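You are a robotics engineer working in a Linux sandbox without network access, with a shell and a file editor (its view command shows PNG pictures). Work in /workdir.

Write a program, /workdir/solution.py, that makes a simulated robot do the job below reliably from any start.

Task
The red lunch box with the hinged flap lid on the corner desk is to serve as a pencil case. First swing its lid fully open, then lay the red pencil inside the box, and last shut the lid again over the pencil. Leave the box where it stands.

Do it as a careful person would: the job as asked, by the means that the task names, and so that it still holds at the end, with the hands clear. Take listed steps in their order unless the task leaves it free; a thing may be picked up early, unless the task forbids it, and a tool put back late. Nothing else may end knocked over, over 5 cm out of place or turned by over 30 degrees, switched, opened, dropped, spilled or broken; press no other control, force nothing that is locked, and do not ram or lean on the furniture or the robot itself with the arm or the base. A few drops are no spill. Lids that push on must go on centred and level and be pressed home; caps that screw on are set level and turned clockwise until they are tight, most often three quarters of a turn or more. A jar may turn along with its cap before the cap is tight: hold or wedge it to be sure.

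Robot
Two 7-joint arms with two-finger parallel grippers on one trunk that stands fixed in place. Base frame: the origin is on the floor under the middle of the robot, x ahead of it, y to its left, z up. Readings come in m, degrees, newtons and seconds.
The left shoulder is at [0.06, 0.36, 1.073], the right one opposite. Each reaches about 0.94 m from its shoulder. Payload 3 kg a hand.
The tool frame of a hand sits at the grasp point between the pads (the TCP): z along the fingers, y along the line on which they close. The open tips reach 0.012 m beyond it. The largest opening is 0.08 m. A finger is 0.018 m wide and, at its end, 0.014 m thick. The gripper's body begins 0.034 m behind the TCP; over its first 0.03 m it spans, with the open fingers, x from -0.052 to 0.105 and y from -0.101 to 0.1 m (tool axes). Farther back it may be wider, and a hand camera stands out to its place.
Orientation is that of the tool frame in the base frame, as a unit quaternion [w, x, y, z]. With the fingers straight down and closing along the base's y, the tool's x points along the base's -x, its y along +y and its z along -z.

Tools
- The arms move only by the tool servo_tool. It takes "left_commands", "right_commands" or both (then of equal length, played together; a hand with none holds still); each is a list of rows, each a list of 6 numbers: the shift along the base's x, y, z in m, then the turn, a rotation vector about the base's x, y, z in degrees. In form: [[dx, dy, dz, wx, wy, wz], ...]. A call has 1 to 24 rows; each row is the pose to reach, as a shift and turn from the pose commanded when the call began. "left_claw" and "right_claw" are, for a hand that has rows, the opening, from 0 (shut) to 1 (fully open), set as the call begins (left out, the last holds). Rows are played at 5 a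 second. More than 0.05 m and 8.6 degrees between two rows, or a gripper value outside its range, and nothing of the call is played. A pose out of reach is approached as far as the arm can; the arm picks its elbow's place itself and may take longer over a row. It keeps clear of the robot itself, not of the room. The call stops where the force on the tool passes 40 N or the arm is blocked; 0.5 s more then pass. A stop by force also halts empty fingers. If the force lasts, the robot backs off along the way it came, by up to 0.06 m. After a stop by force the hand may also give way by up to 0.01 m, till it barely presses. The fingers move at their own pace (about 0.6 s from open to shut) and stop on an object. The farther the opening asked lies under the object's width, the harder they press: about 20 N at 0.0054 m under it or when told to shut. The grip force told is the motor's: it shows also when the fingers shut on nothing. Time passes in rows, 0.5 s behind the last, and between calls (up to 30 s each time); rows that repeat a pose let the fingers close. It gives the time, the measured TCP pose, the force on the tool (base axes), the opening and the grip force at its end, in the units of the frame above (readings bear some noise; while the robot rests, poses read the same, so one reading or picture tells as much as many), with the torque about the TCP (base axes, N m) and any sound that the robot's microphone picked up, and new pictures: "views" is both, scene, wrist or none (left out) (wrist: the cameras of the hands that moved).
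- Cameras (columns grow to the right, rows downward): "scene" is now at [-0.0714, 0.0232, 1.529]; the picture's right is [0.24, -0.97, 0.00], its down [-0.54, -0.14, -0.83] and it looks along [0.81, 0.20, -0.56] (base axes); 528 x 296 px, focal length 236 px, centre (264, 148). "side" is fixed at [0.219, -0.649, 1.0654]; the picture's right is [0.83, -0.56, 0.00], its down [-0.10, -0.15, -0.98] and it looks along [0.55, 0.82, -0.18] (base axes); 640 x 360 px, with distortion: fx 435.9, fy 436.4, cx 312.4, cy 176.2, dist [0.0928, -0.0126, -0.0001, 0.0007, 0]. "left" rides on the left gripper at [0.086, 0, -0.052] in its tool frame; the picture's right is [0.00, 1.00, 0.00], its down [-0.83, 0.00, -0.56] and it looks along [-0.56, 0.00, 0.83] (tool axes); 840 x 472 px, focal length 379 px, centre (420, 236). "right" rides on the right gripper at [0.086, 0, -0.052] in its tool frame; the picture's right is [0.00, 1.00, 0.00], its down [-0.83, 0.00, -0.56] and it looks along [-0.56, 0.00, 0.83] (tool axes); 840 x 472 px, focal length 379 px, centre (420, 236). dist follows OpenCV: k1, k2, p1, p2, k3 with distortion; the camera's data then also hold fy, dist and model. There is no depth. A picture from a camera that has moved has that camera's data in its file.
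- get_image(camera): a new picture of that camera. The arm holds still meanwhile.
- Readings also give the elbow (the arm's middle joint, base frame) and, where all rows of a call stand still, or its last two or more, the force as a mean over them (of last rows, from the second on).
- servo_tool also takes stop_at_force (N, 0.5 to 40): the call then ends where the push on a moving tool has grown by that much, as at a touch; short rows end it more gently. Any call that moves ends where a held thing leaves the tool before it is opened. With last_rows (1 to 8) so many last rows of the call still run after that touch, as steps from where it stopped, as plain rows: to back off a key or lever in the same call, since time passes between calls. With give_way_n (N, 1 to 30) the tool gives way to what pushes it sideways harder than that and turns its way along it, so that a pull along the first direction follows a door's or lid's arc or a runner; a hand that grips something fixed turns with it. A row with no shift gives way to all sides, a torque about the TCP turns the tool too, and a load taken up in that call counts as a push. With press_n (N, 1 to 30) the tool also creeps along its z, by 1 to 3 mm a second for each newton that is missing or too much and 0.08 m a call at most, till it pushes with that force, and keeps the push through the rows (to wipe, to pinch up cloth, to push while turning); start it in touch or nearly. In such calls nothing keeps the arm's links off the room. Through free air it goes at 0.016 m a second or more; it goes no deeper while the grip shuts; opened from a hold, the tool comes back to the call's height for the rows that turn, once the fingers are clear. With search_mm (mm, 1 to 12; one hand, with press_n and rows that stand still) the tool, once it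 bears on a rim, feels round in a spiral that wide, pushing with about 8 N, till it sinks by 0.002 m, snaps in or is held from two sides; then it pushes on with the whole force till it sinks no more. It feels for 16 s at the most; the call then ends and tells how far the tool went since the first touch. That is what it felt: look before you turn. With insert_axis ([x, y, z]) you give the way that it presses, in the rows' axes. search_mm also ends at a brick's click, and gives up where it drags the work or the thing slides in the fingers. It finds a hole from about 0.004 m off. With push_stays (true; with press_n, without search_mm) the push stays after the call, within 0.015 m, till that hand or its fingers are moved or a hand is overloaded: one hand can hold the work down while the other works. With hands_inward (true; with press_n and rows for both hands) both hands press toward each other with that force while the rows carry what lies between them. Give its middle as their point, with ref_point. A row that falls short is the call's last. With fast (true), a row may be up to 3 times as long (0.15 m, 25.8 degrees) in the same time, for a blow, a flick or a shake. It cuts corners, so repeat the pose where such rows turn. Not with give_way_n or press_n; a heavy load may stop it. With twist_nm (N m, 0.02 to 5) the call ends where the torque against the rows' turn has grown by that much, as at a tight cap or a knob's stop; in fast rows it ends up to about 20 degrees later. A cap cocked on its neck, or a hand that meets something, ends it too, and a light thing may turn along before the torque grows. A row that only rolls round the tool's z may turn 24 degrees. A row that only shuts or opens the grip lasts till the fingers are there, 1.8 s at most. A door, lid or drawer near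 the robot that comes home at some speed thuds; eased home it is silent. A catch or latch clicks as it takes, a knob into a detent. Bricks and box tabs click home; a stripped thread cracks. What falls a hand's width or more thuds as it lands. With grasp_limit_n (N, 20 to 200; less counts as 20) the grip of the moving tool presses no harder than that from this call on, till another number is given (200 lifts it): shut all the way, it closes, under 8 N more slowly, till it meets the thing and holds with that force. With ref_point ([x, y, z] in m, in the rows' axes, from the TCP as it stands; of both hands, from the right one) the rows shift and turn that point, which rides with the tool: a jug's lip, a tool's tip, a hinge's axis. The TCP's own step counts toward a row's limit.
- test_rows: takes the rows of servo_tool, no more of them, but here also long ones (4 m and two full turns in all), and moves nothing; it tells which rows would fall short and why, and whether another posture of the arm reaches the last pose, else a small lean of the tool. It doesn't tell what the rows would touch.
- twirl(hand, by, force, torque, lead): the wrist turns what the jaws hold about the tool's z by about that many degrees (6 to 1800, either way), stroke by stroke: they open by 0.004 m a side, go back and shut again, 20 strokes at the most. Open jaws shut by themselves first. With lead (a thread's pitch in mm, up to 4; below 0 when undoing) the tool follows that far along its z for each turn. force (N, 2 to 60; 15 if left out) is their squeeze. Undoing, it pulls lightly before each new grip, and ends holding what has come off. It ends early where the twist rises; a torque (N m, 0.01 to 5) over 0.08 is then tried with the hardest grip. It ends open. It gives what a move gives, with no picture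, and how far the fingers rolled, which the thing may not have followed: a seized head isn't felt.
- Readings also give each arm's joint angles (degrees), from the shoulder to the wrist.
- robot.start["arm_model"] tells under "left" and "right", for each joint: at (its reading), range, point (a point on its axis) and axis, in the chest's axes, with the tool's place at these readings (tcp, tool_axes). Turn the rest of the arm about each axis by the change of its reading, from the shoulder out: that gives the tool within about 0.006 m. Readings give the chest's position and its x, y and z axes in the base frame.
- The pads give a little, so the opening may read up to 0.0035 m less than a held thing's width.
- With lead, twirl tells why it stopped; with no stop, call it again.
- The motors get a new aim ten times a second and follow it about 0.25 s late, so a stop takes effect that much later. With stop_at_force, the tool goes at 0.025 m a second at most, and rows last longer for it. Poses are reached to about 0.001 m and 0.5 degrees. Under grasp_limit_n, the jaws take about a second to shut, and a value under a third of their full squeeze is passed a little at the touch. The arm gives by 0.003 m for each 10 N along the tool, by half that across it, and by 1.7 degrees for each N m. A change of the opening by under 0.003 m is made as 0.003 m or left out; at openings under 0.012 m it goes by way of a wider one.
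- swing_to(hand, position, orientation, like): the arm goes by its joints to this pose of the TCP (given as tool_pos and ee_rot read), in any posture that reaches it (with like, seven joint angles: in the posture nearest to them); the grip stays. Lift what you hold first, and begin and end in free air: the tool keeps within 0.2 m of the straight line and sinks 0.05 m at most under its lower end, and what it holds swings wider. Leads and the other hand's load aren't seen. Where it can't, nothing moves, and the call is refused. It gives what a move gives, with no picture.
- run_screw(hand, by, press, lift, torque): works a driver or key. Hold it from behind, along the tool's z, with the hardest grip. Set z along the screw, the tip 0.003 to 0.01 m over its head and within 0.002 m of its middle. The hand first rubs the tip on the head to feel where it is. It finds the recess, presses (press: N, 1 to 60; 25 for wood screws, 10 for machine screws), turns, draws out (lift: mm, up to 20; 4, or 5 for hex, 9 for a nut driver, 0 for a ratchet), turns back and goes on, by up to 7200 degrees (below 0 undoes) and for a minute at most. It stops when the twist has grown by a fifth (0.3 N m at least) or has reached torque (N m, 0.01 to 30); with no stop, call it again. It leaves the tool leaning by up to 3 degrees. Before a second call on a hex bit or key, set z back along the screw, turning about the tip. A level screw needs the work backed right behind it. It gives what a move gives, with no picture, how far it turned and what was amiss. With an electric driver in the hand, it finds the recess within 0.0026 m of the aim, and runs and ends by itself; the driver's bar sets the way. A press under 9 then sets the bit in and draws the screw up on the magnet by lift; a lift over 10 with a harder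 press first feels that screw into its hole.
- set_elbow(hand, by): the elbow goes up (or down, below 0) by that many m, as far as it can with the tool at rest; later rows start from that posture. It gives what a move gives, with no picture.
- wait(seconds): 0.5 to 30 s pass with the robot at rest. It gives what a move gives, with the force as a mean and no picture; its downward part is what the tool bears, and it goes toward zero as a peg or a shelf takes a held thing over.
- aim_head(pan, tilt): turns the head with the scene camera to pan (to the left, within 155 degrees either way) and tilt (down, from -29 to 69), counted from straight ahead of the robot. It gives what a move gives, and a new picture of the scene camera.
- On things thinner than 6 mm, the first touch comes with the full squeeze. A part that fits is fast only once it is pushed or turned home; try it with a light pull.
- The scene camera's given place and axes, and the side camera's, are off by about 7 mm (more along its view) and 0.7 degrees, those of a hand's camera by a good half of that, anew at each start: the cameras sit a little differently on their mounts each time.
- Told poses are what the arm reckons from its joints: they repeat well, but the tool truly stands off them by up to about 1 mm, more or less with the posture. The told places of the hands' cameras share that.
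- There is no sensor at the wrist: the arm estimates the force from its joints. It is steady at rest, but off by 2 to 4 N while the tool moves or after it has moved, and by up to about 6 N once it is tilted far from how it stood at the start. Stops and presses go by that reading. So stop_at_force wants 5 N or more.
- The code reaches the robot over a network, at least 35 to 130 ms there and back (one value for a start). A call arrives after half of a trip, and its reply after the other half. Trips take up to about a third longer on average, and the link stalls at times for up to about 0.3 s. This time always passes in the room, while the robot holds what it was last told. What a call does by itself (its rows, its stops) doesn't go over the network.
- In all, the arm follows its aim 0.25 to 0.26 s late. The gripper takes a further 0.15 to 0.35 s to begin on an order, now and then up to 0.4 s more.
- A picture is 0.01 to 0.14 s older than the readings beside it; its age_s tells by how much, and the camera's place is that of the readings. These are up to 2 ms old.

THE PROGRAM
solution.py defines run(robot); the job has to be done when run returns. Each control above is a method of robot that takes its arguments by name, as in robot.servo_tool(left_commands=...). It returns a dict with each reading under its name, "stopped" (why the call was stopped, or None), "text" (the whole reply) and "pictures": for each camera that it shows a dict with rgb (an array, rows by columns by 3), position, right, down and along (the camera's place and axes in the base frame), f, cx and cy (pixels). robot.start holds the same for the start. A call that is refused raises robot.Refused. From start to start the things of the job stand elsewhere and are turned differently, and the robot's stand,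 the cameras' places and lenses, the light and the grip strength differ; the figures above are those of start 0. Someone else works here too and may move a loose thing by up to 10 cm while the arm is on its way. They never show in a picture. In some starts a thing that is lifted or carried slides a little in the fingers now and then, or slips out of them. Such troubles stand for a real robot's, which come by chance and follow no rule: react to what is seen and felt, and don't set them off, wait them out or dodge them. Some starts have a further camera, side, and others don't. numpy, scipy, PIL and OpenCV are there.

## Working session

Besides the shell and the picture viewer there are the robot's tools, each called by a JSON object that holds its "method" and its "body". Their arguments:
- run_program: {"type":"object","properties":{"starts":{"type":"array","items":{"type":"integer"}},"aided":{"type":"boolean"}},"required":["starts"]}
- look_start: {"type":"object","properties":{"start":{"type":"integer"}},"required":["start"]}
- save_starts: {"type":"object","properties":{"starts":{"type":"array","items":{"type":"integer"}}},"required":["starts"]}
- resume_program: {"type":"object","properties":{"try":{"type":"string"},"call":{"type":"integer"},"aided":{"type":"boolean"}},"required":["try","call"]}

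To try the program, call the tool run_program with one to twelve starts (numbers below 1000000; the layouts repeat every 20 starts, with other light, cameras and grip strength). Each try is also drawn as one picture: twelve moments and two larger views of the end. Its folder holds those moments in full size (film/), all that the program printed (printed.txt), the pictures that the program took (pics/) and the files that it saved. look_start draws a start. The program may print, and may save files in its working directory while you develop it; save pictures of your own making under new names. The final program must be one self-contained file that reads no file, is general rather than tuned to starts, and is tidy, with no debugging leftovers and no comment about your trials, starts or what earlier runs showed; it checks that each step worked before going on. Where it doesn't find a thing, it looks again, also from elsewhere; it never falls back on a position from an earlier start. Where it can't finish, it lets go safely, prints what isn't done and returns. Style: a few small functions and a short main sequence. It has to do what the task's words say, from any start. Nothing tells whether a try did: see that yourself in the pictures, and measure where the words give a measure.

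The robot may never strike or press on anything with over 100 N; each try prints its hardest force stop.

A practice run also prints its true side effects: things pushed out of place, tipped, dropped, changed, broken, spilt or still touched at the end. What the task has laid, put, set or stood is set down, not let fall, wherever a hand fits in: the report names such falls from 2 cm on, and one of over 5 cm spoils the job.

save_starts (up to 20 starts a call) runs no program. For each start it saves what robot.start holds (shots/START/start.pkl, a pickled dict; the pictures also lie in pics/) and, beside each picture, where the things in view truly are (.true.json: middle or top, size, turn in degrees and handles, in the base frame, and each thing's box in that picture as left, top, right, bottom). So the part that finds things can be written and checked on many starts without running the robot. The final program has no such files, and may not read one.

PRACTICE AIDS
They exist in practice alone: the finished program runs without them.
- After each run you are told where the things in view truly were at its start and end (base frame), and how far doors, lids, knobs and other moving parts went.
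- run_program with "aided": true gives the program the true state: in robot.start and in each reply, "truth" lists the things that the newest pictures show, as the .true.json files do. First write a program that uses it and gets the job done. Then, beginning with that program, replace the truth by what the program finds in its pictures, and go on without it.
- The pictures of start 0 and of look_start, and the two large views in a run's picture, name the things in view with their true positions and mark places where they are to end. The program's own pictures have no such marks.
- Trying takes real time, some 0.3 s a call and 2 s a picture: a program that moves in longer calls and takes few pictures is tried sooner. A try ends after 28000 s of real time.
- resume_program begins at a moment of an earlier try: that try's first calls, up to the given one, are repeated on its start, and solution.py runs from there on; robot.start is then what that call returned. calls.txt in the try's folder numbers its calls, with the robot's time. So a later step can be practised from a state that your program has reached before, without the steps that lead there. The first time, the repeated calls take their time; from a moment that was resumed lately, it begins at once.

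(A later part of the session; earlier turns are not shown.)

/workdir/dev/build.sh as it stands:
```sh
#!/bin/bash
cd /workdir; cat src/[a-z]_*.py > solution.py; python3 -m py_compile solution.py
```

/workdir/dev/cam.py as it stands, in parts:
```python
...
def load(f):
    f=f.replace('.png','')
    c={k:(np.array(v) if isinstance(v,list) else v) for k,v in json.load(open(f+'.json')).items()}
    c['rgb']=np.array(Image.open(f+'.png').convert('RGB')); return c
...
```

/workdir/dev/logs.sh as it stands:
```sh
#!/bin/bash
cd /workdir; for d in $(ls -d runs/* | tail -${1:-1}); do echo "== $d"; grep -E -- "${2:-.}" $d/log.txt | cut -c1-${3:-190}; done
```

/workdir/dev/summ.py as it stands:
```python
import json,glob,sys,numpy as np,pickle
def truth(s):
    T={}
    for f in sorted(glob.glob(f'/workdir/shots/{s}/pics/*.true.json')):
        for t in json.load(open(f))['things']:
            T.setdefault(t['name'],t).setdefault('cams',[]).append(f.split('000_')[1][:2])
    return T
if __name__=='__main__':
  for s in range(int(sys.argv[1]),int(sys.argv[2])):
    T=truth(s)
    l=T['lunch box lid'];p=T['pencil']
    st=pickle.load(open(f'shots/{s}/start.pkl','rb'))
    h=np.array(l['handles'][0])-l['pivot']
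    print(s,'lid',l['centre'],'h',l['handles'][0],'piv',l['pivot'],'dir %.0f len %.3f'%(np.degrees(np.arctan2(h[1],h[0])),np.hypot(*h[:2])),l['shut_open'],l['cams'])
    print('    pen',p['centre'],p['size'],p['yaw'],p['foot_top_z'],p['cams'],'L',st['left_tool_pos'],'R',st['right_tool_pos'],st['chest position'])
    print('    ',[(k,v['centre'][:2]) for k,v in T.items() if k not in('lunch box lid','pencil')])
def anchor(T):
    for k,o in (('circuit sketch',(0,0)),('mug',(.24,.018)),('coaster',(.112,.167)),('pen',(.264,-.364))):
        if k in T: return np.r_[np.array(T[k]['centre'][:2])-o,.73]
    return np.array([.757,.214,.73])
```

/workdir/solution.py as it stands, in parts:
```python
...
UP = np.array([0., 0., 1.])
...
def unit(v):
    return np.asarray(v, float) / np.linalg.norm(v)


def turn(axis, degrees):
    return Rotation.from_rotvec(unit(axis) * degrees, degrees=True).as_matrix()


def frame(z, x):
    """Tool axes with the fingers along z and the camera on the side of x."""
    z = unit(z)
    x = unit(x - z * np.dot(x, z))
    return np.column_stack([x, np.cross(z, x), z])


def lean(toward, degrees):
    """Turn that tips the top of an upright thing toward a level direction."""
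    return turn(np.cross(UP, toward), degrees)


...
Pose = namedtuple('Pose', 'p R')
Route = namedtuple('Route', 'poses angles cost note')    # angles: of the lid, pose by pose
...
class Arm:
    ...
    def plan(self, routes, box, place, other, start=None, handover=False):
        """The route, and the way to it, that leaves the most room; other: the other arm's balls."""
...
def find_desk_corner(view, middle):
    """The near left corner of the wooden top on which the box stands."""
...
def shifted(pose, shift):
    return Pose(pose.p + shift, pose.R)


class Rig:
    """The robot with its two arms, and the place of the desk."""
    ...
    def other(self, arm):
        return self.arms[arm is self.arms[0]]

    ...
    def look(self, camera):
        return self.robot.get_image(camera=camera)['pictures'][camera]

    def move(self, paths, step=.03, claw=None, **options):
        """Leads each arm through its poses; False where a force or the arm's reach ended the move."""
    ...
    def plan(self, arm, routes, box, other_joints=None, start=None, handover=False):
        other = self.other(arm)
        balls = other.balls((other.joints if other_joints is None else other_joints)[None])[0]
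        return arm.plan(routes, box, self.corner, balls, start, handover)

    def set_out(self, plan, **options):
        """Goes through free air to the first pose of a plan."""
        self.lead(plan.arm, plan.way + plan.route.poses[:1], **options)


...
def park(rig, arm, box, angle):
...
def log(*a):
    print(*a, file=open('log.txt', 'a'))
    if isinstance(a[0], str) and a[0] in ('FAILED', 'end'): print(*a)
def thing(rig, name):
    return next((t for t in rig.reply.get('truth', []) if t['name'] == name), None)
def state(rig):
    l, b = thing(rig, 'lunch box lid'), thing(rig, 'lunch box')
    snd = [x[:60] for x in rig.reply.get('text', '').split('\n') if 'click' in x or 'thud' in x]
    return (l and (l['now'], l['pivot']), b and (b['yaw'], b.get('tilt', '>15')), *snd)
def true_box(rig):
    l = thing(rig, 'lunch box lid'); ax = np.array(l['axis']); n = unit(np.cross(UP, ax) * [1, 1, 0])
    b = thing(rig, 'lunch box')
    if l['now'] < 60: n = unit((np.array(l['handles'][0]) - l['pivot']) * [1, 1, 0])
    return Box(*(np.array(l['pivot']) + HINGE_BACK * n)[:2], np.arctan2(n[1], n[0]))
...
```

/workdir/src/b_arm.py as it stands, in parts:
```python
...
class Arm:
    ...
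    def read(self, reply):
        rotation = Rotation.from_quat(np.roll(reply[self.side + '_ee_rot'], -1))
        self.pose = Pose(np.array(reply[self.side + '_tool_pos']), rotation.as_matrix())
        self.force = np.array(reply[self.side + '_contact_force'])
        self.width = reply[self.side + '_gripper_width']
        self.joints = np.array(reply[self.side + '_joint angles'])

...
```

```bash
cd /workdir; cat dev/t.py; cat > dev/tab2.py <<'EOF'
exec(open('dev/t.py').read().split('#MAIN')[0]) if False else None
import json, numpy as np
for s in range(20):
    th = json.load(open(f'shots/{s}/pics/000_scene.true.json'))['things']
    l = next((t for t in th if t['name'] == 'lunch box lid'), None)
    if l is None:
        for c in ('left','right','side'):
            try: l = next(t for t in json.load(open(f'shots/{s}/pics/000_{c}.true.json'))['things'] if t['name']=='lunch box lid'); break
            except Exception: pass
    h = np.array(l['pivot'][:2]); n = np.array(l['handles'][0][:2]) - h; n /= np.linalg.norm(n); a = np.array([-n[1], n[0]])
    sh = np.array([[.06, .36], [.06, -.36]])
    d = lambda p: np.round(np.linalg.norm(sh - p, axis=1), 2)
    print(s, np.round(h + .071 * n, 3), round(np.degrees(np.arctan2(n[1], n[0]))), 'lip', d(h + .146 * n), 'end+', d(h + .11 * n + .105 * a), 'end-', d(h + .11 * n - .105 * a))
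EOF
python3 dev/tab2.py
```

```text
import sys,pickle,time; sys.path.insert(0,'dev')
from summ import truth,anchor
for f in ('a_geo','b_arm','c_routes'): exec(open(f'src/{f}.py').read())
exec(open('dev/diag.py').read())
np.set_printoptions(suppress=True,precision=0,linewidth=200)
for s in map(int,sys.argv[1:]):
    st=pickle.load(open(f'shots/{s}/start.pkl','rb')); l=truth(s)['lunch box lid']
    h=np.array(l['handles'][0])-l['pivot']; hd=np.arctan2(h[1],h[0]); c=np.array(l['pivot'][:2])+.071*unit(h[:2])
    box=Box(*c,hd); place=anchor(truth(s))+[-.112,.379,0]
    arms=[Arm(st,'left'),Arm(st,'right')]
    for a,y in zip(arms,(.33,-.33)):
        a.joints=a.inverse(a.zero[None],Pose(np.array([.38,y,1.05]),frame(-UP,np.array([-1.,0,0]))),30)[0][0]
    t0=time.time(); out=[]
    for (A,B),sg,k in product((arms,arms[::-1]),(1,-1),(1,-1)):
        end=box.side*sg
        hk=A.plan([hook_route(box,end,p,k,f) for p in (-8,0,8,15,22) for f in (1,.5,0)],box,place,B.balls(B.joints[None])[0])
        msg=f'{A.side[0]} end {np.degrees(np.arctan2(end[1],end[0])):4.0f} {hk.score*1000:3.0f} {hk.route.note} '
        if hk.score>-.05:
            br=B.plan(brace_routes(box,end),box,place,A.balls(hk.postures[2][None])[0])
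            msg+=f' brace {br.score*1000:3.0f} {br.route.note} '+diag(br,box,place,A.balls(hk.postures[2][None])[0])
            if br.score>-.05:
                fk=B.plan(fork_routes(box,end,HANDOVER,105),box,place,A.balls(hk.postures[-1][None])[0],br.postures[0],True)
                msg+=f' fork {fk.score*1000:3.0f} '+diag(fk,box,place,A.balls(hk.postures[-1][None])[0],br.postures[0])
                out.append((min(hk.score,br.score),msg))
    print('start',s,'dir',round(np.degrees(hd)),np.round(c*100), max(out)[1] if out else None)
0 [ 0.753 -0.148] -87 lip [0.91 0.71] end+ [0.97 0.82] end- [0.81 0.61]
1 [ 0.865 -0.103] -96 lip [0.96 0.82] end+ [1.04 0.93] end- [0.85 0.73]
2 [ 0.754 -0.108] -106 lip [0.86 0.7 ] end+ [0.95 0.81] end- [0.75 0.63]
3 [ 0.766 -0.05 ] 31 lip [0.86 0.85] end+ [0.75 0.8 ] end- [0.93 0.83]
4 [ 0.789 -0.192] -167 lip [0.87 0.67] end+ [0.98 0.72] end- [0.81 0.72]
5 [0.658 0.055] 90 lip [0.64 0.77] end+ [0.56 0.67] end- [0.75 0.84]
6 [ 0.638 -0.112] 165 lip [0.68 0.57] end+ [0.76 0.54] end- [0.67 0.67]
7 [ 0.715 -0.088] 84 lip [0.76 0.75] end+ [0.68 0.64] end- [0.87 0.82]
8 [ 0.806 -0.137] 147 lip [0.82 0.73] end+ [0.87 0.67] end- [0.86 0.84]
9 [ 0.699 -0.045] 136 lip [0.68 0.69] end+ [0.7 0.6] end- [0.75 0.8 ]
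10 [ 0.763 -0.199] 45 lip [0.91 0.79] end+ [0.8  0.71] end- [1.01 0.81]
11 [ 0.677 -0.12 ] -84 lip [0.84 0.65] end+ [0.88 0.76] end- [0.74 0.55]
12 [ 0.554 -0.214] -115 lip [0.79 0.47] end+ [0.87 0.58] end- [0.68 0.41]
13 [ 0.771 -0.159] -100 lip [0.92 0.71] end+ [0.99 0.82] end- [0.81 0.63]
14 [ 0.715 -0.046] 60 lip [0.77 0.79] end+ [0.67 0.71] end- [0.88 0.82]
15 [ 0.706 -0.142] 19 lip [0.86 0.76] end+ [0.76 0.73] end- [0.93 0.73]
16 [0.717 0.037] 115 lip [0.67 0.78] end+ [0.64 0.67] end- [0.77 0.88]
17 [ 0.838 -0.02 ] 91 lip [0.83 0.88] end+ [0.75 0.77] end- [0.94 0.96]
18 [ 0.753 -0.213] 63 lip [0.89 0.76] end+ [0.79 0.66] end- [1.   0.82]
19 [ 0.698 -0.105] 178 lip [0.73 0.62] end+ [0.82 0.61] end- [0.7 0.7]
```

```bash
cd /workdir; cat dev/mont.py; ls runs/*/pics | grep -c png; for d in runs/0*; do n=$(ls $d/pics 2>/dev/null | grep -c png); [ $n -gt 4 ] && echo $d $n; done
```

```text
import sys,glob
from PIL import Image,ImageDraw
# usage: mont.py out cols width files...
out,cols,w=sys.argv[1],int(sys.argv[2]),int(sys.argv[3]); fs=sys.argv[4:]
crop=None
if fs[0].startswith('crop='): crop=tuple(map(int,fs[0][5:].split(','))); fs=fs[1:]
ims=[Image.open(f).convert('RGB') for f in fs]
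if crop: ims=[i.crop(crop) for i in ims]
h=int(w*ims[0].height/ims[0].width)
W=Image.new('RGB',(w*cols,h*((len(ims)+cols-1)//cols)))
for i,(f,im) in enumerate(zip(fs,ims)):
    im=im.resize((w,h),Image.BICUBIC); ImageDraw.Draw(im).text((3,3),f.replace('runs/','').replace('pics/','')[-32:],fill=(0,255,0)); W.paste(im,(w*(i%cols),h*(i//cols)))
W.save(out,quality=90)
218
runs/032_start19 6
runs/033_start19 7
runs/035_start19 10
runs/036_start2 5
runs/037_start5 5
runs/038_start2 6
runs/045_start19 7
```

```bash
cd /workdir; cat > dev/e41.py <<'EOF'
def pry_pose(box, end, pitch, flip, deep=.014, near=.021, far=.072):
    B = np.column_stack([box.front, end, UP])
    down = np.array([-np.sin(np.radians(pitch)), 0, -np.cos(np.radians(pitch))])
    lip = np.array([.146, near, .002]) + .007 * down
    wall = np.array([.1395 - .137 * deep, far, -deep])
    y = unit(B @ (wall - lip))
    z = unit(B @ down - y * (B @ down @ y))
    R = frame(z, flip * np.cross(y, z) * np.sign(np.cross(y, z) @ box.front))
    width = np.linalg.norm(wall - lip) - .014
    return Pose(box.hinge + B @ lip + y * width / 2 - R @ [-.009 * flip, 0, .012], R), width, box.hinge + B @ wall

def pried(box, end, pose, wall, degrees):
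    T = turn(np.cross(UP, end), degrees)
    return Pose(wall + T @ (pose.p - wall), T @ pose.R)

def pry_route(box, end, pitch, flip):
    pose, width, wall = pry_pose(box, end, pitch, flip)
    poses = [shifted(pose, .03 * box.front + .08 * UP), shifted(pose, .015 * box.front), pose, pried(box, end, pose, wall, 14)]
    return Route(poses, (0, 0, 0, 4), abs(pitch - 35) * 4e-4, (pitch, flip))

def back_route(box, end, share, outward, sideways, spin):
    R = lean(end, sideways) @ lean(-box.front, outward) @ frame(-UP, turn(UP, spin) @ box.front)
    corner = max((R @ [x, y, .012] for x in (-.009, .009) for y in (-.014, .014)), key=(box.front - .137 * UP).dot)
    p = box.hinge + .002 * box.front + (.072 - .051 * share) * end - .006 * UP - corner
    poses = [Pose(p - .03 * box.front + .08 * UP, R), Pose(p - .015 * box.front, R), Pose(p, R)]
    return Route(poses, (0, 0, 0), abs(outward - 25) * 2e-4 + abs(sideways) * 1e-4, (outward, sideways, spin))

def plan_pry(rig, box):
    choices = []
    for arm, end in product(rig.arms, (box.side, -box.side)):
        pry = rig.plan(arm, [pry_route(box, end, pitch, flip) for pitch in (15, 25, 35) for flip in (1, -1)], box)
        if pry.score > -.03:
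            share = .25 + (35 - pry.route.note[0]) * .007
            routes = [back_route(box, end, share, *shape) for shape in product((10, 25), (-20, 0, 20), (-135, -45, 45, 135))]
            back = rig.plan(rig.other(arm), routes, box, pry.postures[2])
            choices.append((min(pry.score, back.score) + .1 * (pry.score + back.score), end, pry, back))
    return max(choices, key=lambda choice: choice[0])

def run(robot):
    rig = Rig(robot); box = true_box(rig)
    rig.corner = find_desk_corner(robot.start['pictures']['scene'], box.middle)
    for arm in rig.arms: park(rig, arm, box, 0)
    box = true_box(rig)
    score, end, pry, back = plan_pry(rig, box)
    A, H = pry.arm, back.arm; B = np.array([box.front, end, UP])
    log('plan', A.side, np.round(end, 2), round(pry.score, 3), pry.route.note, round(back.score, 3), back.route.note)
    pose, width, wall = pry_pose(box, end, *pry.route.note)
    rig.set_out(pry, claw=width); rig.set_out(back, claw=0)
    rig.move({A: pry.route.poses[1:2], H: back.route.poses[1:2]}, step=.02, views='wrist')
    a0, h0 = A.force.copy(), H.force.copy(); t0 = np.array(rig.reply[A.side + '_wrist_torque'])
    rig.move({A: pry.route.poses[2:3], H: back.route.poses[2:3]}, step=.003)
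    def strain(push, sink, roll):
        ok = rig.move({A: [shifted(pried(box, end, pose, wall, roll), -push * box.front - sink * UP)], H: [shifted(back.route.poses[2], push * box.front - sink * UP)]}, step=.0015)
        t = np.array(rig.reply[A.side + '_wrist_torque']) - t0
        log(f' {push:.3f} {sink:.3f} {roll}', 'A', np.round(B @ (A.force - a0)), np.round(B @ t, 2), 'H', np.round(B @ (H.force - h0)), A.width, state(rig))
        return (A.force - a0 - H.force + h0) @ box.front / 2
    push = load = 0
    while load < 26 and push < .03:
        push += np.clip((29 - load) / 2200, .002, .005)
        load = strain(push, .003, 0)
    for roll in (2, 4, 6, 8, 10, 12, 14):
        push += np.clip((29 - load) / 3000, -.001, .001)
        load = strain(push, .003, roll)
        if thing(rig, 'lunch box lid')['now'] > 1.5: break
    rig.look(A.side)
    strain(.002, 0, roll)
    rig.move({A: pry.route.poses[1::-1], H: back.route.poses[1::-1]}, step=.01)
    log('end', state(rig))
EOF
bash dev/build.sh; cat dev/e41.py >> solution.py
```

```text
(no output)
```

{"method": "run_program", "body": {"starts": [6,11,13,15,19], "aided": true}}

```text
start 6: the program ran to its end; ended at 44 s after 19 calls; force stops 0; side effects: none; picture: runs/053_start6/film.png
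truly, at the start (base frame, m): lunch box lid middle [0.635, -0.111, 0.797], turned to -0.0 degrees (shut 0.0, open 105.0); pencil middle [0.602, 0.185, 0.734], turned 76.0 degrees; circuit sketch middle [0.607, 0.114, 0.73], its own corners [[0.499, 0.132, 0.73], [0.581, 0.008, 0.73], [0.714, 0.096, 0.73], [0.633, 0.22, 0.73]], 100% lying open; mug cover middle [0.865, 0.129, 0.834], turned 0.0 degrees; memory card box middle [0.719, 0.281, 0.741], turned 20.0 degrees; coaster middle [0.719, 0.281, 0.732], turned 0.0 degrees; mug middle [0.847, 0.132, 0.773], turned 170.0 degrees; test wire middle [0.834, 0.134, 0.731]; lunch box middle [0.638, -0.112, 0.752], turned -104.0 degrees; timing sketch middle [0.662, -0.118, 0.73], its own corners [[0.641, -0.271, 0.73], [0.791, -0.202, 0.73], [0.682, 0.034, 0.73], [0.533, -0.035, 0.731]], 100% lying open
truly, at the end (base frame, m): lunch box lid middle [0.635, -0.108, 0.797], turned to -0.0 degrees (shut 0.0, open 105.0); pencil middle [0.602, 0.185, 0.734], turned 76.0 degrees; lunch box middle [0.638, -0.109, 0.752], turned -107.0 degrees; timing sketch middle [0.662, -0.119, 0.73], its own corners [[0.641, -0.271, 0.73], [0.791, -0.203, 0.73], [0.684, 0.034, 0.73], [0.533, -0.034, 0.731]], 100% lying open; circuit sketch middle [0.607, 0.114, 0.73], its own corners [[0.499, 0.132, 0.73], [0.581, 0.008, 0.73], [0.714, 0.096, 0.73], [0.633, 0.22, 0.73]], 100% lying open; pen middle [0.871, -0.25, 0.734], turned 0.0 degrees; mug cover middle [0.865, 0.129, 0.834], turned 0.0 degrees; mug middle [0.847, 0.132, 0.773], turned 170.0 degrees; test wire middle [0.834, 0.134, 0.731]; memory card box middle [0.719, 0.281, 0.741], turned 20.0 degrees; coaster middle [0.719, 0.281, 0.732], turned 0.0 degrees; fleece wrap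 middle [0.77, -0.511, 0.79], its own corners [[1.067, -0.591, 0.765], [0.585, -0.237, 0.658], [0.689, -0.497, 0.42], [0.968, -0.633, 0.594]], 17% lying open; keyboard middle [1.175, -0.034, 0.741], turned 0.0 degrees
truly, parts that move: lunch box lid turns from 0 (shut) to 105 (open) degrees: -0 at the start, -0 to -0 on the way, -0 at the end; office chair seat turns from 0 (shut) to 360 (open) degrees: -0 at the start, -0 to -0 on the way, -0 at the end
end ((-0.0, [0.706, -0.13, 0.775]), (-107.0, 0))

start 11: the program ran to its end; ended at 47 s after 20 calls; force stops 0; side effects: none; picture: runs/053_start11/film.png
truly, at the start (base frame, m): lunch box lid middle [0.677, -0.123, 0.797], turned to -0.0 degrees (shut 0.0, open 105.0); pencil middle [0.76, 0.134, 0.734], turned 123.0 degrees; circuit sketch middle [0.657, 0.114, 0.73], its own corners [[0.549, 0.132, 0.73], [0.631, 0.008, 0.73], [0.764, 0.096, 0.73], [0.683, 0.22, 0.73]], 100% lying open; fleece wrap middle [0.82, -0.511, 0.79], its own corners [[1.117, -0.591, 0.765], [0.635, -0.237, 0.658], [0.739, -0.497, 0.42], [1.018, -0.633, 0.594]], 17% lying open; memory card box middle [0.769, 0.281, 0.741], turned 20.0 degrees; lunch box middle [0.677, -0.12, 0.752], turned 6.0 degrees; coaster middle [0.769, 0.281, 0.732], turned 0.0 degrees
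truly, at the end (base frame, m): lunch box lid middle [0.679, -0.126, 0.797], turned to -0.0 degrees (shut 0.0, open 105.0); pencil middle [0.76, 0.134, 0.734], turned 123.0 degrees; lunch box middle [0.679, -0.123, 0.752], turned 8.0 degrees; timing sketch middle [0.712, -0.117, 0.73], its own corners [[0.692, -0.27, 0.73], [0.841, -0.201, 0.73], [0.732, 0.035, 0.73], [0.583, -0.034, 0.731]], 100% lying open; circuit sketch middle [0.657, 0.114, 0.73], its own corners [[0.549, 0.132, 0.73], [0.631, 0.008, 0.73], [0.764, 0.096, 0.73], [0.683, 0.22, 0.73]], 100% lying open; pen middle [0.921, -0.25, 0.734], turned 0.0 degrees; mug cover middle [0.915, 0.129, 0.834], turned 0.0 degrees; test wire middle [0.884, 0.134, 0.731]; mug middle [0.897, 0.132, 0.773], turned 170.0 degrees; memory card box middle [0.769, 0.281, 0.741], turned 20.0 degrees; fleece wrap middle [0.82, -0.511, 0.79], its own corners [[1.117, -0.591, 0.765], [0.635, -0.237, 0.658], [0.739, -0.497, 0.42], [1.018, -0.633, 0.594]], 17% lying open; coaster middle [0.769, 0.281, 0.732], turned 0.0 degrees; office chair seat middle [0.965, -0.426, 0.556], turned to -0.0 degrees (shut 0.0, open 360.0)
truly, parts that move: lunch box lid turns from 0 (shut) to 105 (open) degrees: -0 at the start, -0 to -0 on the way, -0 at the end; office chair seat turns from 0 (shut) to 360 (open) degrees: -0 at the start, -0 to -0 on the way, -0 at the end
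end ((-0.0, [0.668, -0.053, 0.775]), (8.0, 0))

start 13: the program ran to its end; ended at 47 s after 21 calls; force stops 0; side effects: none; picture: runs/053_start13/film.png
truly, at the start (base frame, m): lunch box lid middle [0.771, -0.162, 0.797], turned to -0.0 degrees (shut 0.0, open 105.0); pencil middle [0.767, 0.085, 0.734], turned -50.0 degrees; circuit sketch middle [0.707, 0.064, 0.73], its own corners [[0.599, 0.082, 0.73], [0.681, -0.042, 0.73], [0.814, 0.046, 0.73], [0.733, 0.17, 0.731]], 100% lying open; memory card box middle [0.819, 0.231, 0.741], turned 20.0 degrees
truly, at the end (base frame, m): lunch box lid middle [0.769, -0.164, 0.797], turned to -0.0 degrees (shut 0.0, open 105.0); pencil middle [0.767, 0.085, 0.734], turned -50.0 degrees; circuit sketch middle [0.707, 0.064, 0.73], its own corners [[0.599, 0.082, 0.73], [0.681, -0.042, 0.73], [0.814, 0.046, 0.73], [0.733, 0.17, 0.731]], 100% lying open; lunch box middle [0.769, -0.162, 0.752], turned -11.0 degrees; timing sketch middle [0.762, -0.168, 0.73], its own corners [[0.741, -0.321, 0.73], [0.891, -0.252, 0.73], [0.782, -0.015, 0.73], [0.632, -0.084, 0.731]], 100% lying open; mug cover middle [0.965, 0.079, 0.834], turned 0.0 degrees; test wire middle [0.934, 0.084, 0.731]; mug middle [0.947, 0.082, 0.773], turned 170.0 degrees; pen middle [0.971, -0.3, 0.734], turned 0.0 degrees; memory card box middle [0.819, 0.231, 0.741], turned 20.0 degrees; coaster middle [0.819, 0.231, 0.732], turned 0.0 degrees; fleece wrap middle [0.87, -0.561, 0.79], its own corners [[1.167, -0.641, 0.765], [0.685, -0.287, 0.658], [0.789, -0.549, 0.42], [1.068, -0.683, 0.594]], 17% lying open
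truly, parts that move: lunch box lid turns from 0 (shut) to 105 (open) degrees: -0 at the start, -0 to -0 on the way, -0 at the end; office chair seat turns from 0 (shut) to 360 (open) degrees: -0 at the start, -0 to -0 on the way, -0 at the end
end ((-0.0, [0.783, -0.092, 0.775]), (-11.0, 0))

start 15: the program crashed; ended at 7 s after 2 calls; force stops 0; side effects: none; picture: runs/053_start15/film.png
truly, at the start (base frame, m): lunch box lid middle [0.709, -0.141, 0.797], turned to -0.0 degrees (shut 0.0, open 105.0); pencil middle [0.654, 0.193, 0.734], turned -94.0 degrees; circuit sketch middle [0.657, 0.114, 0.73], its own corners [[0.549, 0.132, 0.73], [0.631, 0.008, 0.73], [0.764, 0.096, 0.73], [0.683, 0.22, 0.73]], 100% lying open
truly, at the end (base frame, m): lunch box lid middle [0.709, -0.141, 0.797], turned to -0.0 degrees (shut 0.0, open 105.0); pencil middle [0.654, 0.193, 0.734], turned -94.0 degrees; circuit sketch middle [0.657, 0.114, 0.73], its own corners [[0.549, 0.132, 0.73], [0.631, 0.008, 0.73], [0.764, 0.096, 0.73], [0.683, 0.22, 0.73]], 100% lying open
truly, parts that move: lunch box lid turns from 0 (shut) to 105 (open) degrees: -0 at the start, -0 to -0 on the way, -0 at the end
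Traceback (most recent call last):
  File "solution.py", line 566, in run
    score, end, pry, back = plan_pry(rig, box)
                            ~~~~~~~~^^^^^^^^^^
  File "solution.py", line 559, in plan_pry
    return max(choices, key=lambda choice: choice[0])
ValueError: max() iterable argument is empty

start 19: the program crashed; ended at 15 s after 4 calls; force stops 0; side effects: none; picture: runs/053_start19/film.png
truly, at the start (base frame, m): lunch box lid middle [0.695, -0.105, 0.797], turned to -0.0 degrees (shut 0.0, open 105.0); pencil middle [0.551, 0.116, 0.734], turned -130.0 degrees; fleece wrap middle [0.77, -0.461, 0.79], its own corners [[1.067, -0.541, 0.765], [0.585, -0.187, 0.658], [0.689, -0.447, 0.42], [0.968, -0.583, 0.594]], 17% lying open; mug cover middle [0.865, 0.179, 0.834], turned 0.0 degrees; lunch box middle [0.698, -0.105, 0.752], turned -91.0 degrees; circuit sketch middle [0.607, 0.164, 0.73], its own corners [[0.499, 0.182, 0.73], [0.581, 0.058, 0.73], [0.714, 0.146, 0.73], [0.633, 0.27, 0.73]], 100% lying open; timing sketch middle [0.662, -0.068, 0.73], its own corners [[0.641, -0.221, 0.73], [0.791, -0.152, 0.73], [0.682, 0.084, 0.73], [0.532, 0.015, 0.731]], 100% lying open; mug middle [0.847, 0.182, 0.773], turned 170.0 degrees; memory card box middle [0.719, 0.331, 0.741], turned 20.0 degrees; silver first monitor middle [0.975, 0.389, 1.245], turned to 0.0 degrees (shut 0.0, open 25.0); test wire middle [0.834, 0.184, 0.731]; coaster middle [0.719, 0.331, 0.732], turned 0.0 degrees; pen middle [0.871, -0.2, 0.734], turned 0.0 degrees
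truly, at the end (base frame, m): lunch box lid middle [0.695, -0.105, 0.797], turned to -0.0 degrees (shut 0.0, open 105.0); pencil middle [0.551, 0.116, 0.734], turned -130.0 degrees; timing sketch middle [0.662, -0.068, 0.73], its own corners [[0.641, -0.221, 0.73], [0.791, -0.152, 0.73], [0.682, 0.084, 0.73], [0.532, 0.015, 0.731]], 100% lying open; lunch box middle [0.698, -0.105, 0.752], turned -91.0 degrees; pen middle [0.871, -0.2, 0.734], turned 0.0 degrees; circuit sketch middle [0.607, 0.164, 0.73], its own corners [[0.499, 0.182, 0.73], [0.581, 0.058, 0.73], [0.714, 0.146, 0.73], [0.633, 0.27, 0.73]], 100% lying open; fleece wrap middle [0.77, -0.461, 0.79], its own corners [[1.067, -0.541, 0.765], [0.585, -0.187, 0.658], [0.689, -0.447, 0.42], [0.968, -0.583, 0.594]], 17% lying open; test wire middle [0.834, 0.184, 0.731]; mug cover middle [0.865, 0.179, 0.834], turned 0.0 degrees; mug middle [0.847, 0.182, 0.773], turned 170.0 degrees
truly, parts that move: lunch box lid turns from 0 (shut) to 105 (open) degrees: -0 at the start, -0 to -0 on the way, -0 at the end; silver first monitor turns from 0 (shut) to 25 (open) degrees: 0 at the start, 0 to 0 on the way, 0 at the end
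Traceback (most recent call last):
  File "solution.py", line 570, in run
    rig.set_out(pry, claw=width); rig.set_out(back, claw=0)
                                  ~~~~~~~~~~~^^^^^^^^^^^^^^
  File "solution.py", line 383, in set_out
    self.lead(plan.arm, plan.way + plan.route.poses[:1], **options)
    ~~~~~~~~~^^^^^^^^^^^^^^^^^^^^^^^^^^^^^^^^^^^^^^^^^^^^^^^^^^^^^^
  File "solution.py", line 371, in lead
    raise Failed(f'the {arm.side} hand was stopped on its way')
<run_path>.Failed: the right hand was stopped on its way
```

```bash
cd /workdir; bash dev/logs.sh 5 '^[^p]|plan'
```

```text
== runs/053_start11
plan right [ 0.99  0.11 -0.  ] 0.027 (35, -1) 0.027 (25, 0, -45)
 0.005 0.003 0 A [ 6. -1. -1.] [ 0.11  0.16 -0.01] H [-5.  2.  5.] 0.0386 ((-0.0, [0.67, -0.048, 0.774]), (7.0, 0))
 0.010 0.003 0 A [14. -0. -2.] [-0.01 -0.11 -0.14] H [-14.   1.   6.] 0.0386 ((-0.0, [0.671, -0.049, 0.775]), (7.0, 0))
 0.015 0.003 0 A [23.  0. -3.] [-0.08 -0.07 -0.23] H [-21.   0.   6.] 0.0384 ((-0.0, [0.673, -0.049, 0.775]), (6.0, 1))
 0.018 0.003 0 A [28. -0. -4.] [-0.16 -0.13 -0.3 ] H [-27.   1.   8.] 0.0384 ((-0.0, [0.673, -0.049, 0.775]), (6.0, 1))
 0.019 0.003 2 A [29.  0. -4.] [-0.04 -0.2  -0.49] H [-28.   1.   7.] 0.0384 ((-0.0, [0.673, -0.048, 0.775]), (6.0, 1))
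 0.019 0.003 4 A [28.  0. -4.] [-0.16 -0.18 -0.5 ] H [-28.   1.   6.] 0.0384 ((0.0, [0.674, -0.048, 0.774]), (6.0, 2))
 0.019 0.003 6 A [28.  0. -4.] [-0.23 -0.4  -0.47] H [-29.   1.   6.] 0.0384 ((0.0, [0.674, -0.048, 0.774]), (6.0, 3))
 0.019 0.003 8 A [30. -1. -4.] [-0.12 -0.02 -0.47] H [-30.   2.   5.] 0.0386 ((0.0, [0.674, -0.048, 0.774]), (7.0, 4))
 0.019 0.003 10 A [28. -1. -4.] [-0.17 -0.11 -0.25] H [-29.   2.   4.] 0.0386 ((0.0, [0.674, -0.048, 0.774]), (7.0, 4))
 0.019 0.003 12 A [28. -2. -4.] [-0.01 -0.29 -0.52] H [-29.   1.   4.] 0.0386 ((0.0, [0.674, -0.048, 0.774]), (7.0, 6))
 0.019 0.003 14 A [30. -0. -3.] [-0.06 -0.23 -0.17] H [-30.   1.   5.] 0.0386 ((0.0, [0.674, -0.049, 0.774]), (8.0, 6))
 0.002 0.000 14 A [ 3.  1. -3.] [-0.04  0.3   0.13] H [-2.  1. -2.] 0.0386 ((0.0, [0.668, -0.051, 0.774]), (10.0, 7))
end ((-0.0, [0.668, -0.053, 0.775]), (8.0, 0))
== runs/053_start13
plan right [-0.98  0.18 -0.  ] 0.025 (35, -1) 0.026 (25, 0, -45)
 0.005 0.003 0 A [8. 0. 0.] [0.3  0.29 0.29] H [-9.  1.  4.] 0.0378 ((-0.0, [0.786, -0.09, 0.775]), (-12.0, 0))
 0.010 0.003 0 A [14.  1. -1.] [0.29 0.48 0.33] H [-15.   2.   5.] 0.0378 ((-0.0, [0.787, -0.09, 0.775]), (-12.0, 0))
 0.015 0.003 0 A [21.  1. -2.] [0.21 0.47 0.37] H [-21.   0.   3.] 0.0378 ((-0.0, [0.788, -0.091, 0.775]), (-13.0, 0))
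 0.019 0.003 0 A [26.  1. -3.] [0.15 0.37 0.52] H [-25.  -0.   6.] 0.0378 ((-0.0, [0.789, -0.091, 0.775]), (-13.0, 0))
 0.021 0.003 0 A [29.  1. -4.] [0.25 0.29 0.64] H [-28.  -1.   5.] 0.0378 ((-0.0, [0.789, -0.091, 0.775]), (-13.0, 0))
 0.021 0.003 2 A [29.  0. -5.] [0.21 0.46 0.72] H [-28.  -1.   5.] 0.0378 ((-0.0, [0.789, -0.09, 0.775]), (-13.0, 1))
 0.021 0.003 4 A [29.  0. -4.] [0.17 0.31 0.54] H [-29.  -1.   6.] 0.0379 ((0.0, [0.789, -0.091, 0.775]), (-13.0, 2))
 0.021 0.003 6 A [30. -1. -5.] [0.15 0.33 0.54] H [-29.  -1.   5.] 0.0379 ((0.0, [0.789, -0.09, 0.774]), (-13.0, 3))
 0.020 0.003 8 A [28. -1. -4.] [0.15 0.36 0.47] H [-28.  -2.   4.] 0.0378 ((0.0, [0.789, -0.091, 0.774]), (-13.0, 3))
 0.021 0.003 10 A [30. -1. -6.] [0.16 0.41 0.64] H [-29.  -1.   4.] 0.0379 ((0.0, [0.789, -0.091, 0.774]), (-13.0, 4))
 0.021 0.003 12 A [30. -1. -5.] [0.08 0.16 0.65] H [-29.  -1.   4.] 0.0379 ((0.0, [0.789, -0.091, 0.774]), (-13.0, 5))
 0.020 0.003 14 A [31. -1. -4.] [-0.11  0.38  0.61] H [-28.  -1.   4.] 0.0379 ((0.0, [0.789, -0.091, 0.774]), (-14.0, 5))
 0.002 0.000 14 A [ 4. -0. -2.] [0.1  0.09 0.11] H [-2.  0.  1.] 0.0378 ((0.0, [0.784, -0.09, 0.775]), (-12.0, 6))
end ((-0.0, [0.783, -0.092, 0.775]), (-11.0, 0))
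== runs/053_start15
== runs/053_start19
plan left [-0.03 -1.    0.  ] -0.004 (25, 1) -0.026 (10, 20, 45)
   !! None ['right hand out of reach, approached as far as the arm can: row 2 (row 2: the arm would meet the other arm; short by 0.01 m and 1.0 degrees)']
== runs/053_start6
plan left [ 0.25  0.97 -0.  ] 0.019 (25, 1) 0.022 (10, 0, 45)
 0.005 0.003 0 A [ 8. -1. -2.] [-0.11  0.09  0.33] H [-7. -0. -0.] 0.0382 ((0.0, [0.706, -0.132, 0.775]), (-106.0, 0))
 0.010 0.003 0 A [17. -0. -3.] [0.09 0.24 0.27] H [-16.   0.  -1.] 0.0382 ((-0.0, [0.705, -0.133, 0.775]), (-106.0, 0))
 0.015 0.003 0 A [27. -2. -3.] [-0.02  0.25  0.38] H [-25.  -0.   0.] 0.0384 ((-0.0, [0.706, -0.134, 0.779]), (-106.0, 2))
 0.016 0.003 2 A [28. -2. -6.] [-0.2   0.4   0.26] H [-28.   0.   3.] 0.0384 ((0.0, [0.705, -0.134, 0.778]), (-106.0, 2))
 0.016 0.003 4 A [29. -2. -5.] [-0.26  0.36  0.23] H [-28.   1.   2.] 0.0384 ((0.0, [0.705, -0.133, 0.779]), (-106.0, 1))
 0.017 0.003 6 A [30. -3. -6.] [-0.19  0.3   0.21] H [-30.   2.   1.] 0.0384 ((0.0, [0.705, -0.133, 0.779]), (-106.0, 1))
 0.016 0.003 8 A [29. -4. -7.] [-0.16  0.31  0.19] H [-29.   2.   3.] 0.0384 ((0.0, [0.704, -0.133, 0.78]), (-107.0, 0))
 0.017 0.003 10 A [31. -3. -8.] [-0.12  0.25  0.03] H [-31.   2.   3.] 0.0386 ((0.0, [0.704, -0.133, 0.78]), (-107.0, 0))
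 0.016 0.003 12 A [31. -2. -8.] [-0.18  0.24  0.04] H [-30.   3.   2.] 0.0386 ((0.0, [0.703, -0.133, 0.781]), (-108.0, 1))
 0.016 0.003 14 A [28. -2. -9.] [-0.09  0.04 -0.01] H [-28.   3.   3.] 0.0384 ((0.0, [0.703, -0.133, 0.781]), (-108.0, 2))
 0.002 0.000 14 A [ 3.  1. -5.] [ 0.    0.04 -0.01] H [-4. -1. -2.] 0.0382 ((0.0, [0.704, -0.129, 0.775]), (-108.0, 6))
end ((-0.0, [0.706, -0.13, 0.775]), (-107.0, 0))
```

```bash
cd /workdir; ls runs/053_start11/pics runs/053_start13/pics; rm -f dev/m.jpg; python3 dev/mont.py dev/m.jpg 2 720 $(ls runs/053_start11/pics/*.png | tail -3) $(ls runs/053_start6/pics/*.png | tail -3)
```

```text
runs/053_start11/pics:
000_left.json
000_left.png
000_right.json
000_right.png
000_scene.json
000_scene.png
000_side.json
000_side.png
008_left.json
008_left.png
008_right.json
008_right.png
024_right.json
024_right.png

runs/053_start13/pics:
000_left.json
000_left.png
000_right.json
000_right.png
000_scene.json
000_scene.png
000_side.json
000_side.png
008_left.json
008_left.png
008_right.json
008_right.png
026_right.json
026_right.png
```

View /workdir/dev/m.jpg

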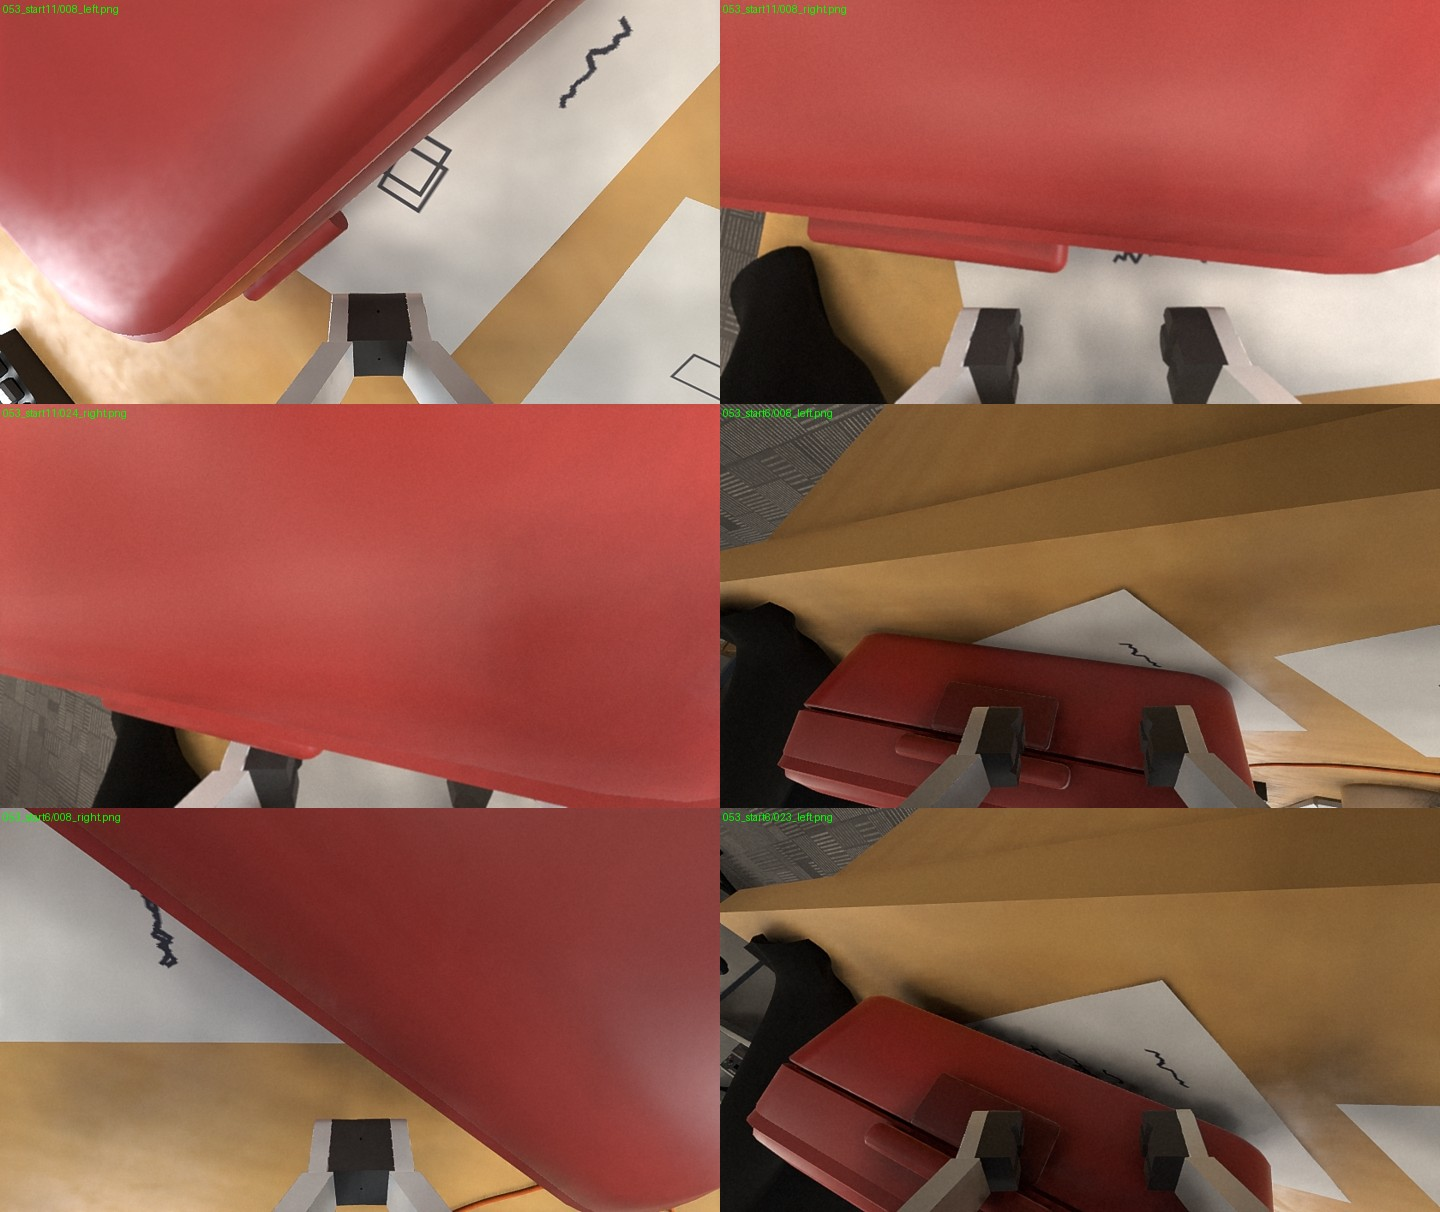

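```bash
cd /workdir; python3 - <<'EOF'
s=open('dev/e41.py').read()
s=s.replace("deep=.014, near=.021, far=.072","deep=.013, near=.010, far=.049")
s=s.replace("(.072 - .051 * share) * end - .006 * UP","(.049 - .039 * share) * end - .002 * UP")
s=s.replace("def strain(push, sink, roll):","def strain(push, sink, roll, down=0):").replace("push * box.front - sink * UP)]}, step","push * box.front - down * UP)]}, step")
a=s.index("    push = load = 0"); b=s.index("    rig.look(A.side)")
s=s[:a]+"""    push = load = down = 0
    while load < 25 and push < .03:
        push += np.clip((28 - load) / 2000, .002, .005)
        down = push * .45
        load = strain(push, push * .25, 0, down)
    sink = push * .25
    for roll in (2, 4, 6, 8, 10, 12, 14, 17):
        push += np.clip((28 - load) / 3000, -.001, .001)
        down += np.clip((13 - (H.force - h0)[2]) / 3000, -.001, .0015)
        load = strain(push, sink, roll, down)
        if thing(rig, 'lunch box lid')['now'] > 1.5: break
"""+s[b:]
s=s.replace("for pitch in (15, 25, 35)","for pitch in (12, 18, 25, 35)").replace("if pry.score > -.03","if pry.score > -.3").replace("{sink:.3f} {roll}","{sink:.3f} {down:.3f} {roll}")
open('dev/e41.py','w').write(s)
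EOF
bash dev/build.sh; cat dev/e41.py >> solution.py
```

```text
(no output)
```

{"method": "run_program", "body": {"starts": [6,11,13], "aided": true}}

```text
start 6: the program ran to its end; ended at 47 s after 20 calls; force stops 0; side effects: none; picture: runs/054_start6/film.png
truly, at the start (base frame, m): lunch box lid middle [0.635, -0.111, 0.797], turned to -0.0 degrees (shut 0.0, open 105.0); pencil middle [0.602, 0.185, 0.734], turned 76.0 degrees; circuit sketch middle [0.607, 0.114, 0.73], its own corners [[0.499, 0.132, 0.73], [0.581, 0.008, 0.73], [0.714, 0.096, 0.73], [0.633, 0.22, 0.73]], 100% lying open; mug cover middle [0.865, 0.129, 0.834], turned 0.0 degrees; memory card box middle [0.719, 0.281, 0.741], turned 20.0 degrees; coaster middle [0.719, 0.281, 0.732], turned 0.0 degrees; mug middle [0.847, 0.132, 0.773], turned 170.0 degrees; test wire middle [0.834, 0.134, 0.731]; lunch box middle [0.638, -0.112, 0.752], turned -104.0 degrees; timing sketch middle [0.662, -0.118, 0.73], its own corners [[0.641, -0.271, 0.73], [0.791, -0.202, 0.73], [0.682, 0.034, 0.73], [0.533, -0.035, 0.731]], 100% lying open
truly, at the end (base frame, m): lunch box lid middle [0.636, -0.108, 0.797], turned to -0.0 degrees (shut 0.0, open 105.0); pencil middle [0.602, 0.185, 0.734], turned 76.0 degrees; lunch box middle [0.638, -0.109, 0.752], turned -107.0 degrees; timing sketch middle [0.662, -0.118, 0.73], its own corners [[0.641, -0.271, 0.73], [0.791, -0.202, 0.73], [0.683, 0.034, 0.73], [0.533, -0.035, 0.731]], 100% lying open; pen middle [0.871, -0.25, 0.734], turned 0.0 degrees; circuit sketch middle [0.607, 0.114, 0.73], its own corners [[0.499, 0.132, 0.73], [0.581, 0.008, 0.73], [0.714, 0.096, 0.73], [0.633, 0.22, 0.73]], 100% lying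 open; mug cover middle [0.865, 0.129, 0.834], turned 0.0 degrees; mug middle [0.847, 0.132, 0.773], turned 170.0 degrees; test wire middle [0.834, 0.134, 0.731]; memory card box middle [0.719, 0.281, 0.741], turned 20.0 degrees; coaster middle [0.719, 0.281, 0.732], turned 0.0 degrees; fleece wrap middle [0.77, -0.511, 0.79], its own corners [[1.067, -0.591, 0.765], [0.585, -0.237, 0.658], [0.689, -0.497, 0.42], [0.968, -0.633, 0.594]], 17% lying open; keyboard middle [1.175, -0.034, 0.741], turned 0.0 degrees
truly, parts that move: lunch box lid turns from 0 (shut) to 105 (open) degrees: -0 at the start, -0 to -0 on the way, -0 at the end; office chair seat turns from 0 (shut) to 360 (open) degrees: -0 at the start, -0 to -0 on the way, -0 at the end
end ((-0.0, [0.706, -0.13, 0.775]), (-107.0, 0))

start 11: the program ran to its end; ended at 50 s after 21 calls; force stops 0; side effects: none; picture: runs/054_start11/film.png
truly, at the start (base frame, m): lunch box lid middle [0.677, -0.123, 0.797], turned to -0.0 degrees (shut 0.0, open 105.0); pencil middle [0.76, 0.134, 0.734], turned 123.0 degrees; circuit sketch middle [0.657, 0.114, 0.73], its own corners [[0.549, 0.132, 0.73], [0.631, 0.008, 0.73], [0.764, 0.096, 0.73], [0.683, 0.22, 0.73]], 100% lying open; fleece wrap middle [0.82, -0.511, 0.79], its own corners [[1.117, -0.591, 0.765], [0.635, -0.237, 0.658], [0.739, -0.497, 0.42], [1.018, -0.633, 0.594]], 17% lying open; memory card box middle [0.769, 0.281, 0.741], turned 20.0 degrees; lunch box middle [0.677, -0.12, 0.752], turned 6.0 degrees; coaster middle [0.769, 0.281, 0.732], turned 0.0 degrees
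truly, at the end (base frame, m): lunch box lid middle [0.678, -0.122, 0.797], turned to -0.0 degrees (shut 0.0, open 105.0); pencil middle [0.76, 0.134, 0.734], turned 123.0 degrees; lunch box middle [0.678, -0.119, 0.752], turned 7.0 degrees; timing sketch middle [0.712, -0.118, 0.73], its own corners [[0.691, -0.271, 0.73], [0.841, -0.202, 0.73], [0.732, 0.034, 0.73], [0.582, -0.035, 0.731]], 100% lying open; circuit sketch middle [0.657, 0.114, 0.73], its own corners [[0.549, 0.132, 0.73], [0.631, 0.008, 0.73], [0.764, 0.096, 0.73], [0.683, 0.22, 0.73]], 100% lying open; pen middle [0.921, -0.25, 0.734], turned 0.0 degrees; mug cover middle [0.915, 0.129, 0.834], turned 0.0 degrees; test wire middle [0.884, 0.134, 0.731]; mug middle [0.897, 0.132, 0.773], turned 170.0 degrees; fleece wrap middle [0.82, -0.511, 0.79], its own corners [[1.117, -0.591, 0.765], [0.635, -0.237, 0.658], [0.739, -0.497, 0.42], [1.018, -0.633, 0.594]], 17% lying open; memory card box middle [0.769, 0.281, 0.741], turned 20.0 degrees; coaster middle [0.769, 0.281, 0.732], turned 0.0 degrees; office chair seat middle [0.965, -0.426, 0.556], turned to -0.0 degrees (shut 0.0, open 360.0)
truly, parts that move: lunch box lid turns from 0 (shut) to 105 (open) degrees: -0 at the start, -0 to -0 on the way, -0 at the end; office chair seat turns from 0 (shut) to 360 (open) degrees: -0 at the start, -0 to -0 on the way, -0 at the end
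end ((-0.0, [0.669, -0.048, 0.775]), (7.0, 0))

start 13: the program ran to its end; ended at 55 s after 22 calls; force stops 3, the hardest at 40 N; side effects: none; picture: runs/054_start13/film.png
truly, at the start (base frame, m): lunch box lid middle [0.771, -0.162, 0.797], turned to -0.0 degrees (shut 0.0, open 105.0); pencil middle [0.767, 0.085, 0.734], turned -50.0 degrees; circuit sketch middle [0.707, 0.064, 0.73], its own corners [[0.599, 0.082, 0.73], [0.681, -0.042, 0.73], [0.814, 0.046, 0.73], [0.733, 0.17, 0.731]], 100% lying open; memory card box middle [0.819, 0.231, 0.741], turned 20.0 degrees
truly, at the end (base frame, m): lunch box lid middle [0.77, -0.16, 0.797], turned to -0.0 degrees (shut 0.0, open 105.0); pencil middle [0.767, 0.085, 0.734], turned -50.0 degrees; timing sketch middle [0.763, -0.17, 0.73], its own corners [[0.74, -0.322, 0.73], [0.891, -0.256, 0.73], [0.787, -0.018, 0.73], [0.636, -0.083, 0.731]], 100% lying open; lunch box middle [0.771, -0.157, 0.752], turned -10.0 degrees; circuit sketch middle [0.707, 0.064, 0.73], its own corners [[0.599, 0.082, 0.73], [0.681, -0.042, 0.73], [0.814, 0.046, 0.73], [0.733, 0.17, 0.731]], 100% lying open; mug cover middle [0.965, 0.079, 0.834], turned 0.0 degrees; test wire middle [0.934, 0.084, 0.731]; mug middle [0.947, 0.082, 0.773], turned 170.0 degrees; pen middle [0.971, -0.3, 0.734], turned 0.0 degrees; memory card box middle [0.819, 0.231, 0.741], turned 20.0 degrees; coaster middle [0.819, 0.231, 0.732], turned 0.0 degrees; fleece wrap middle [0.87, -0.561, 0.79], its own corners [[1.167, -0.641, 0.765], [0.685, -0.287, 0.658], [0.789, -0.549, 0.42], [1.068, -0.683, 0.594]], 17% lying open
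truly, parts that move: lunch box lid turns from 0 (shut) to 105 (open) degrees: -0 at the start, -0 to -0 on the way, -0 at the end; office chair seat turns from 0 (shut) to 360 (open) degrees: -0 at the start, -0 to -0 on the way, -0 at the end
end ((-0.0, [0.784, -0.087, 0.775]), (-10.0, 0))
```

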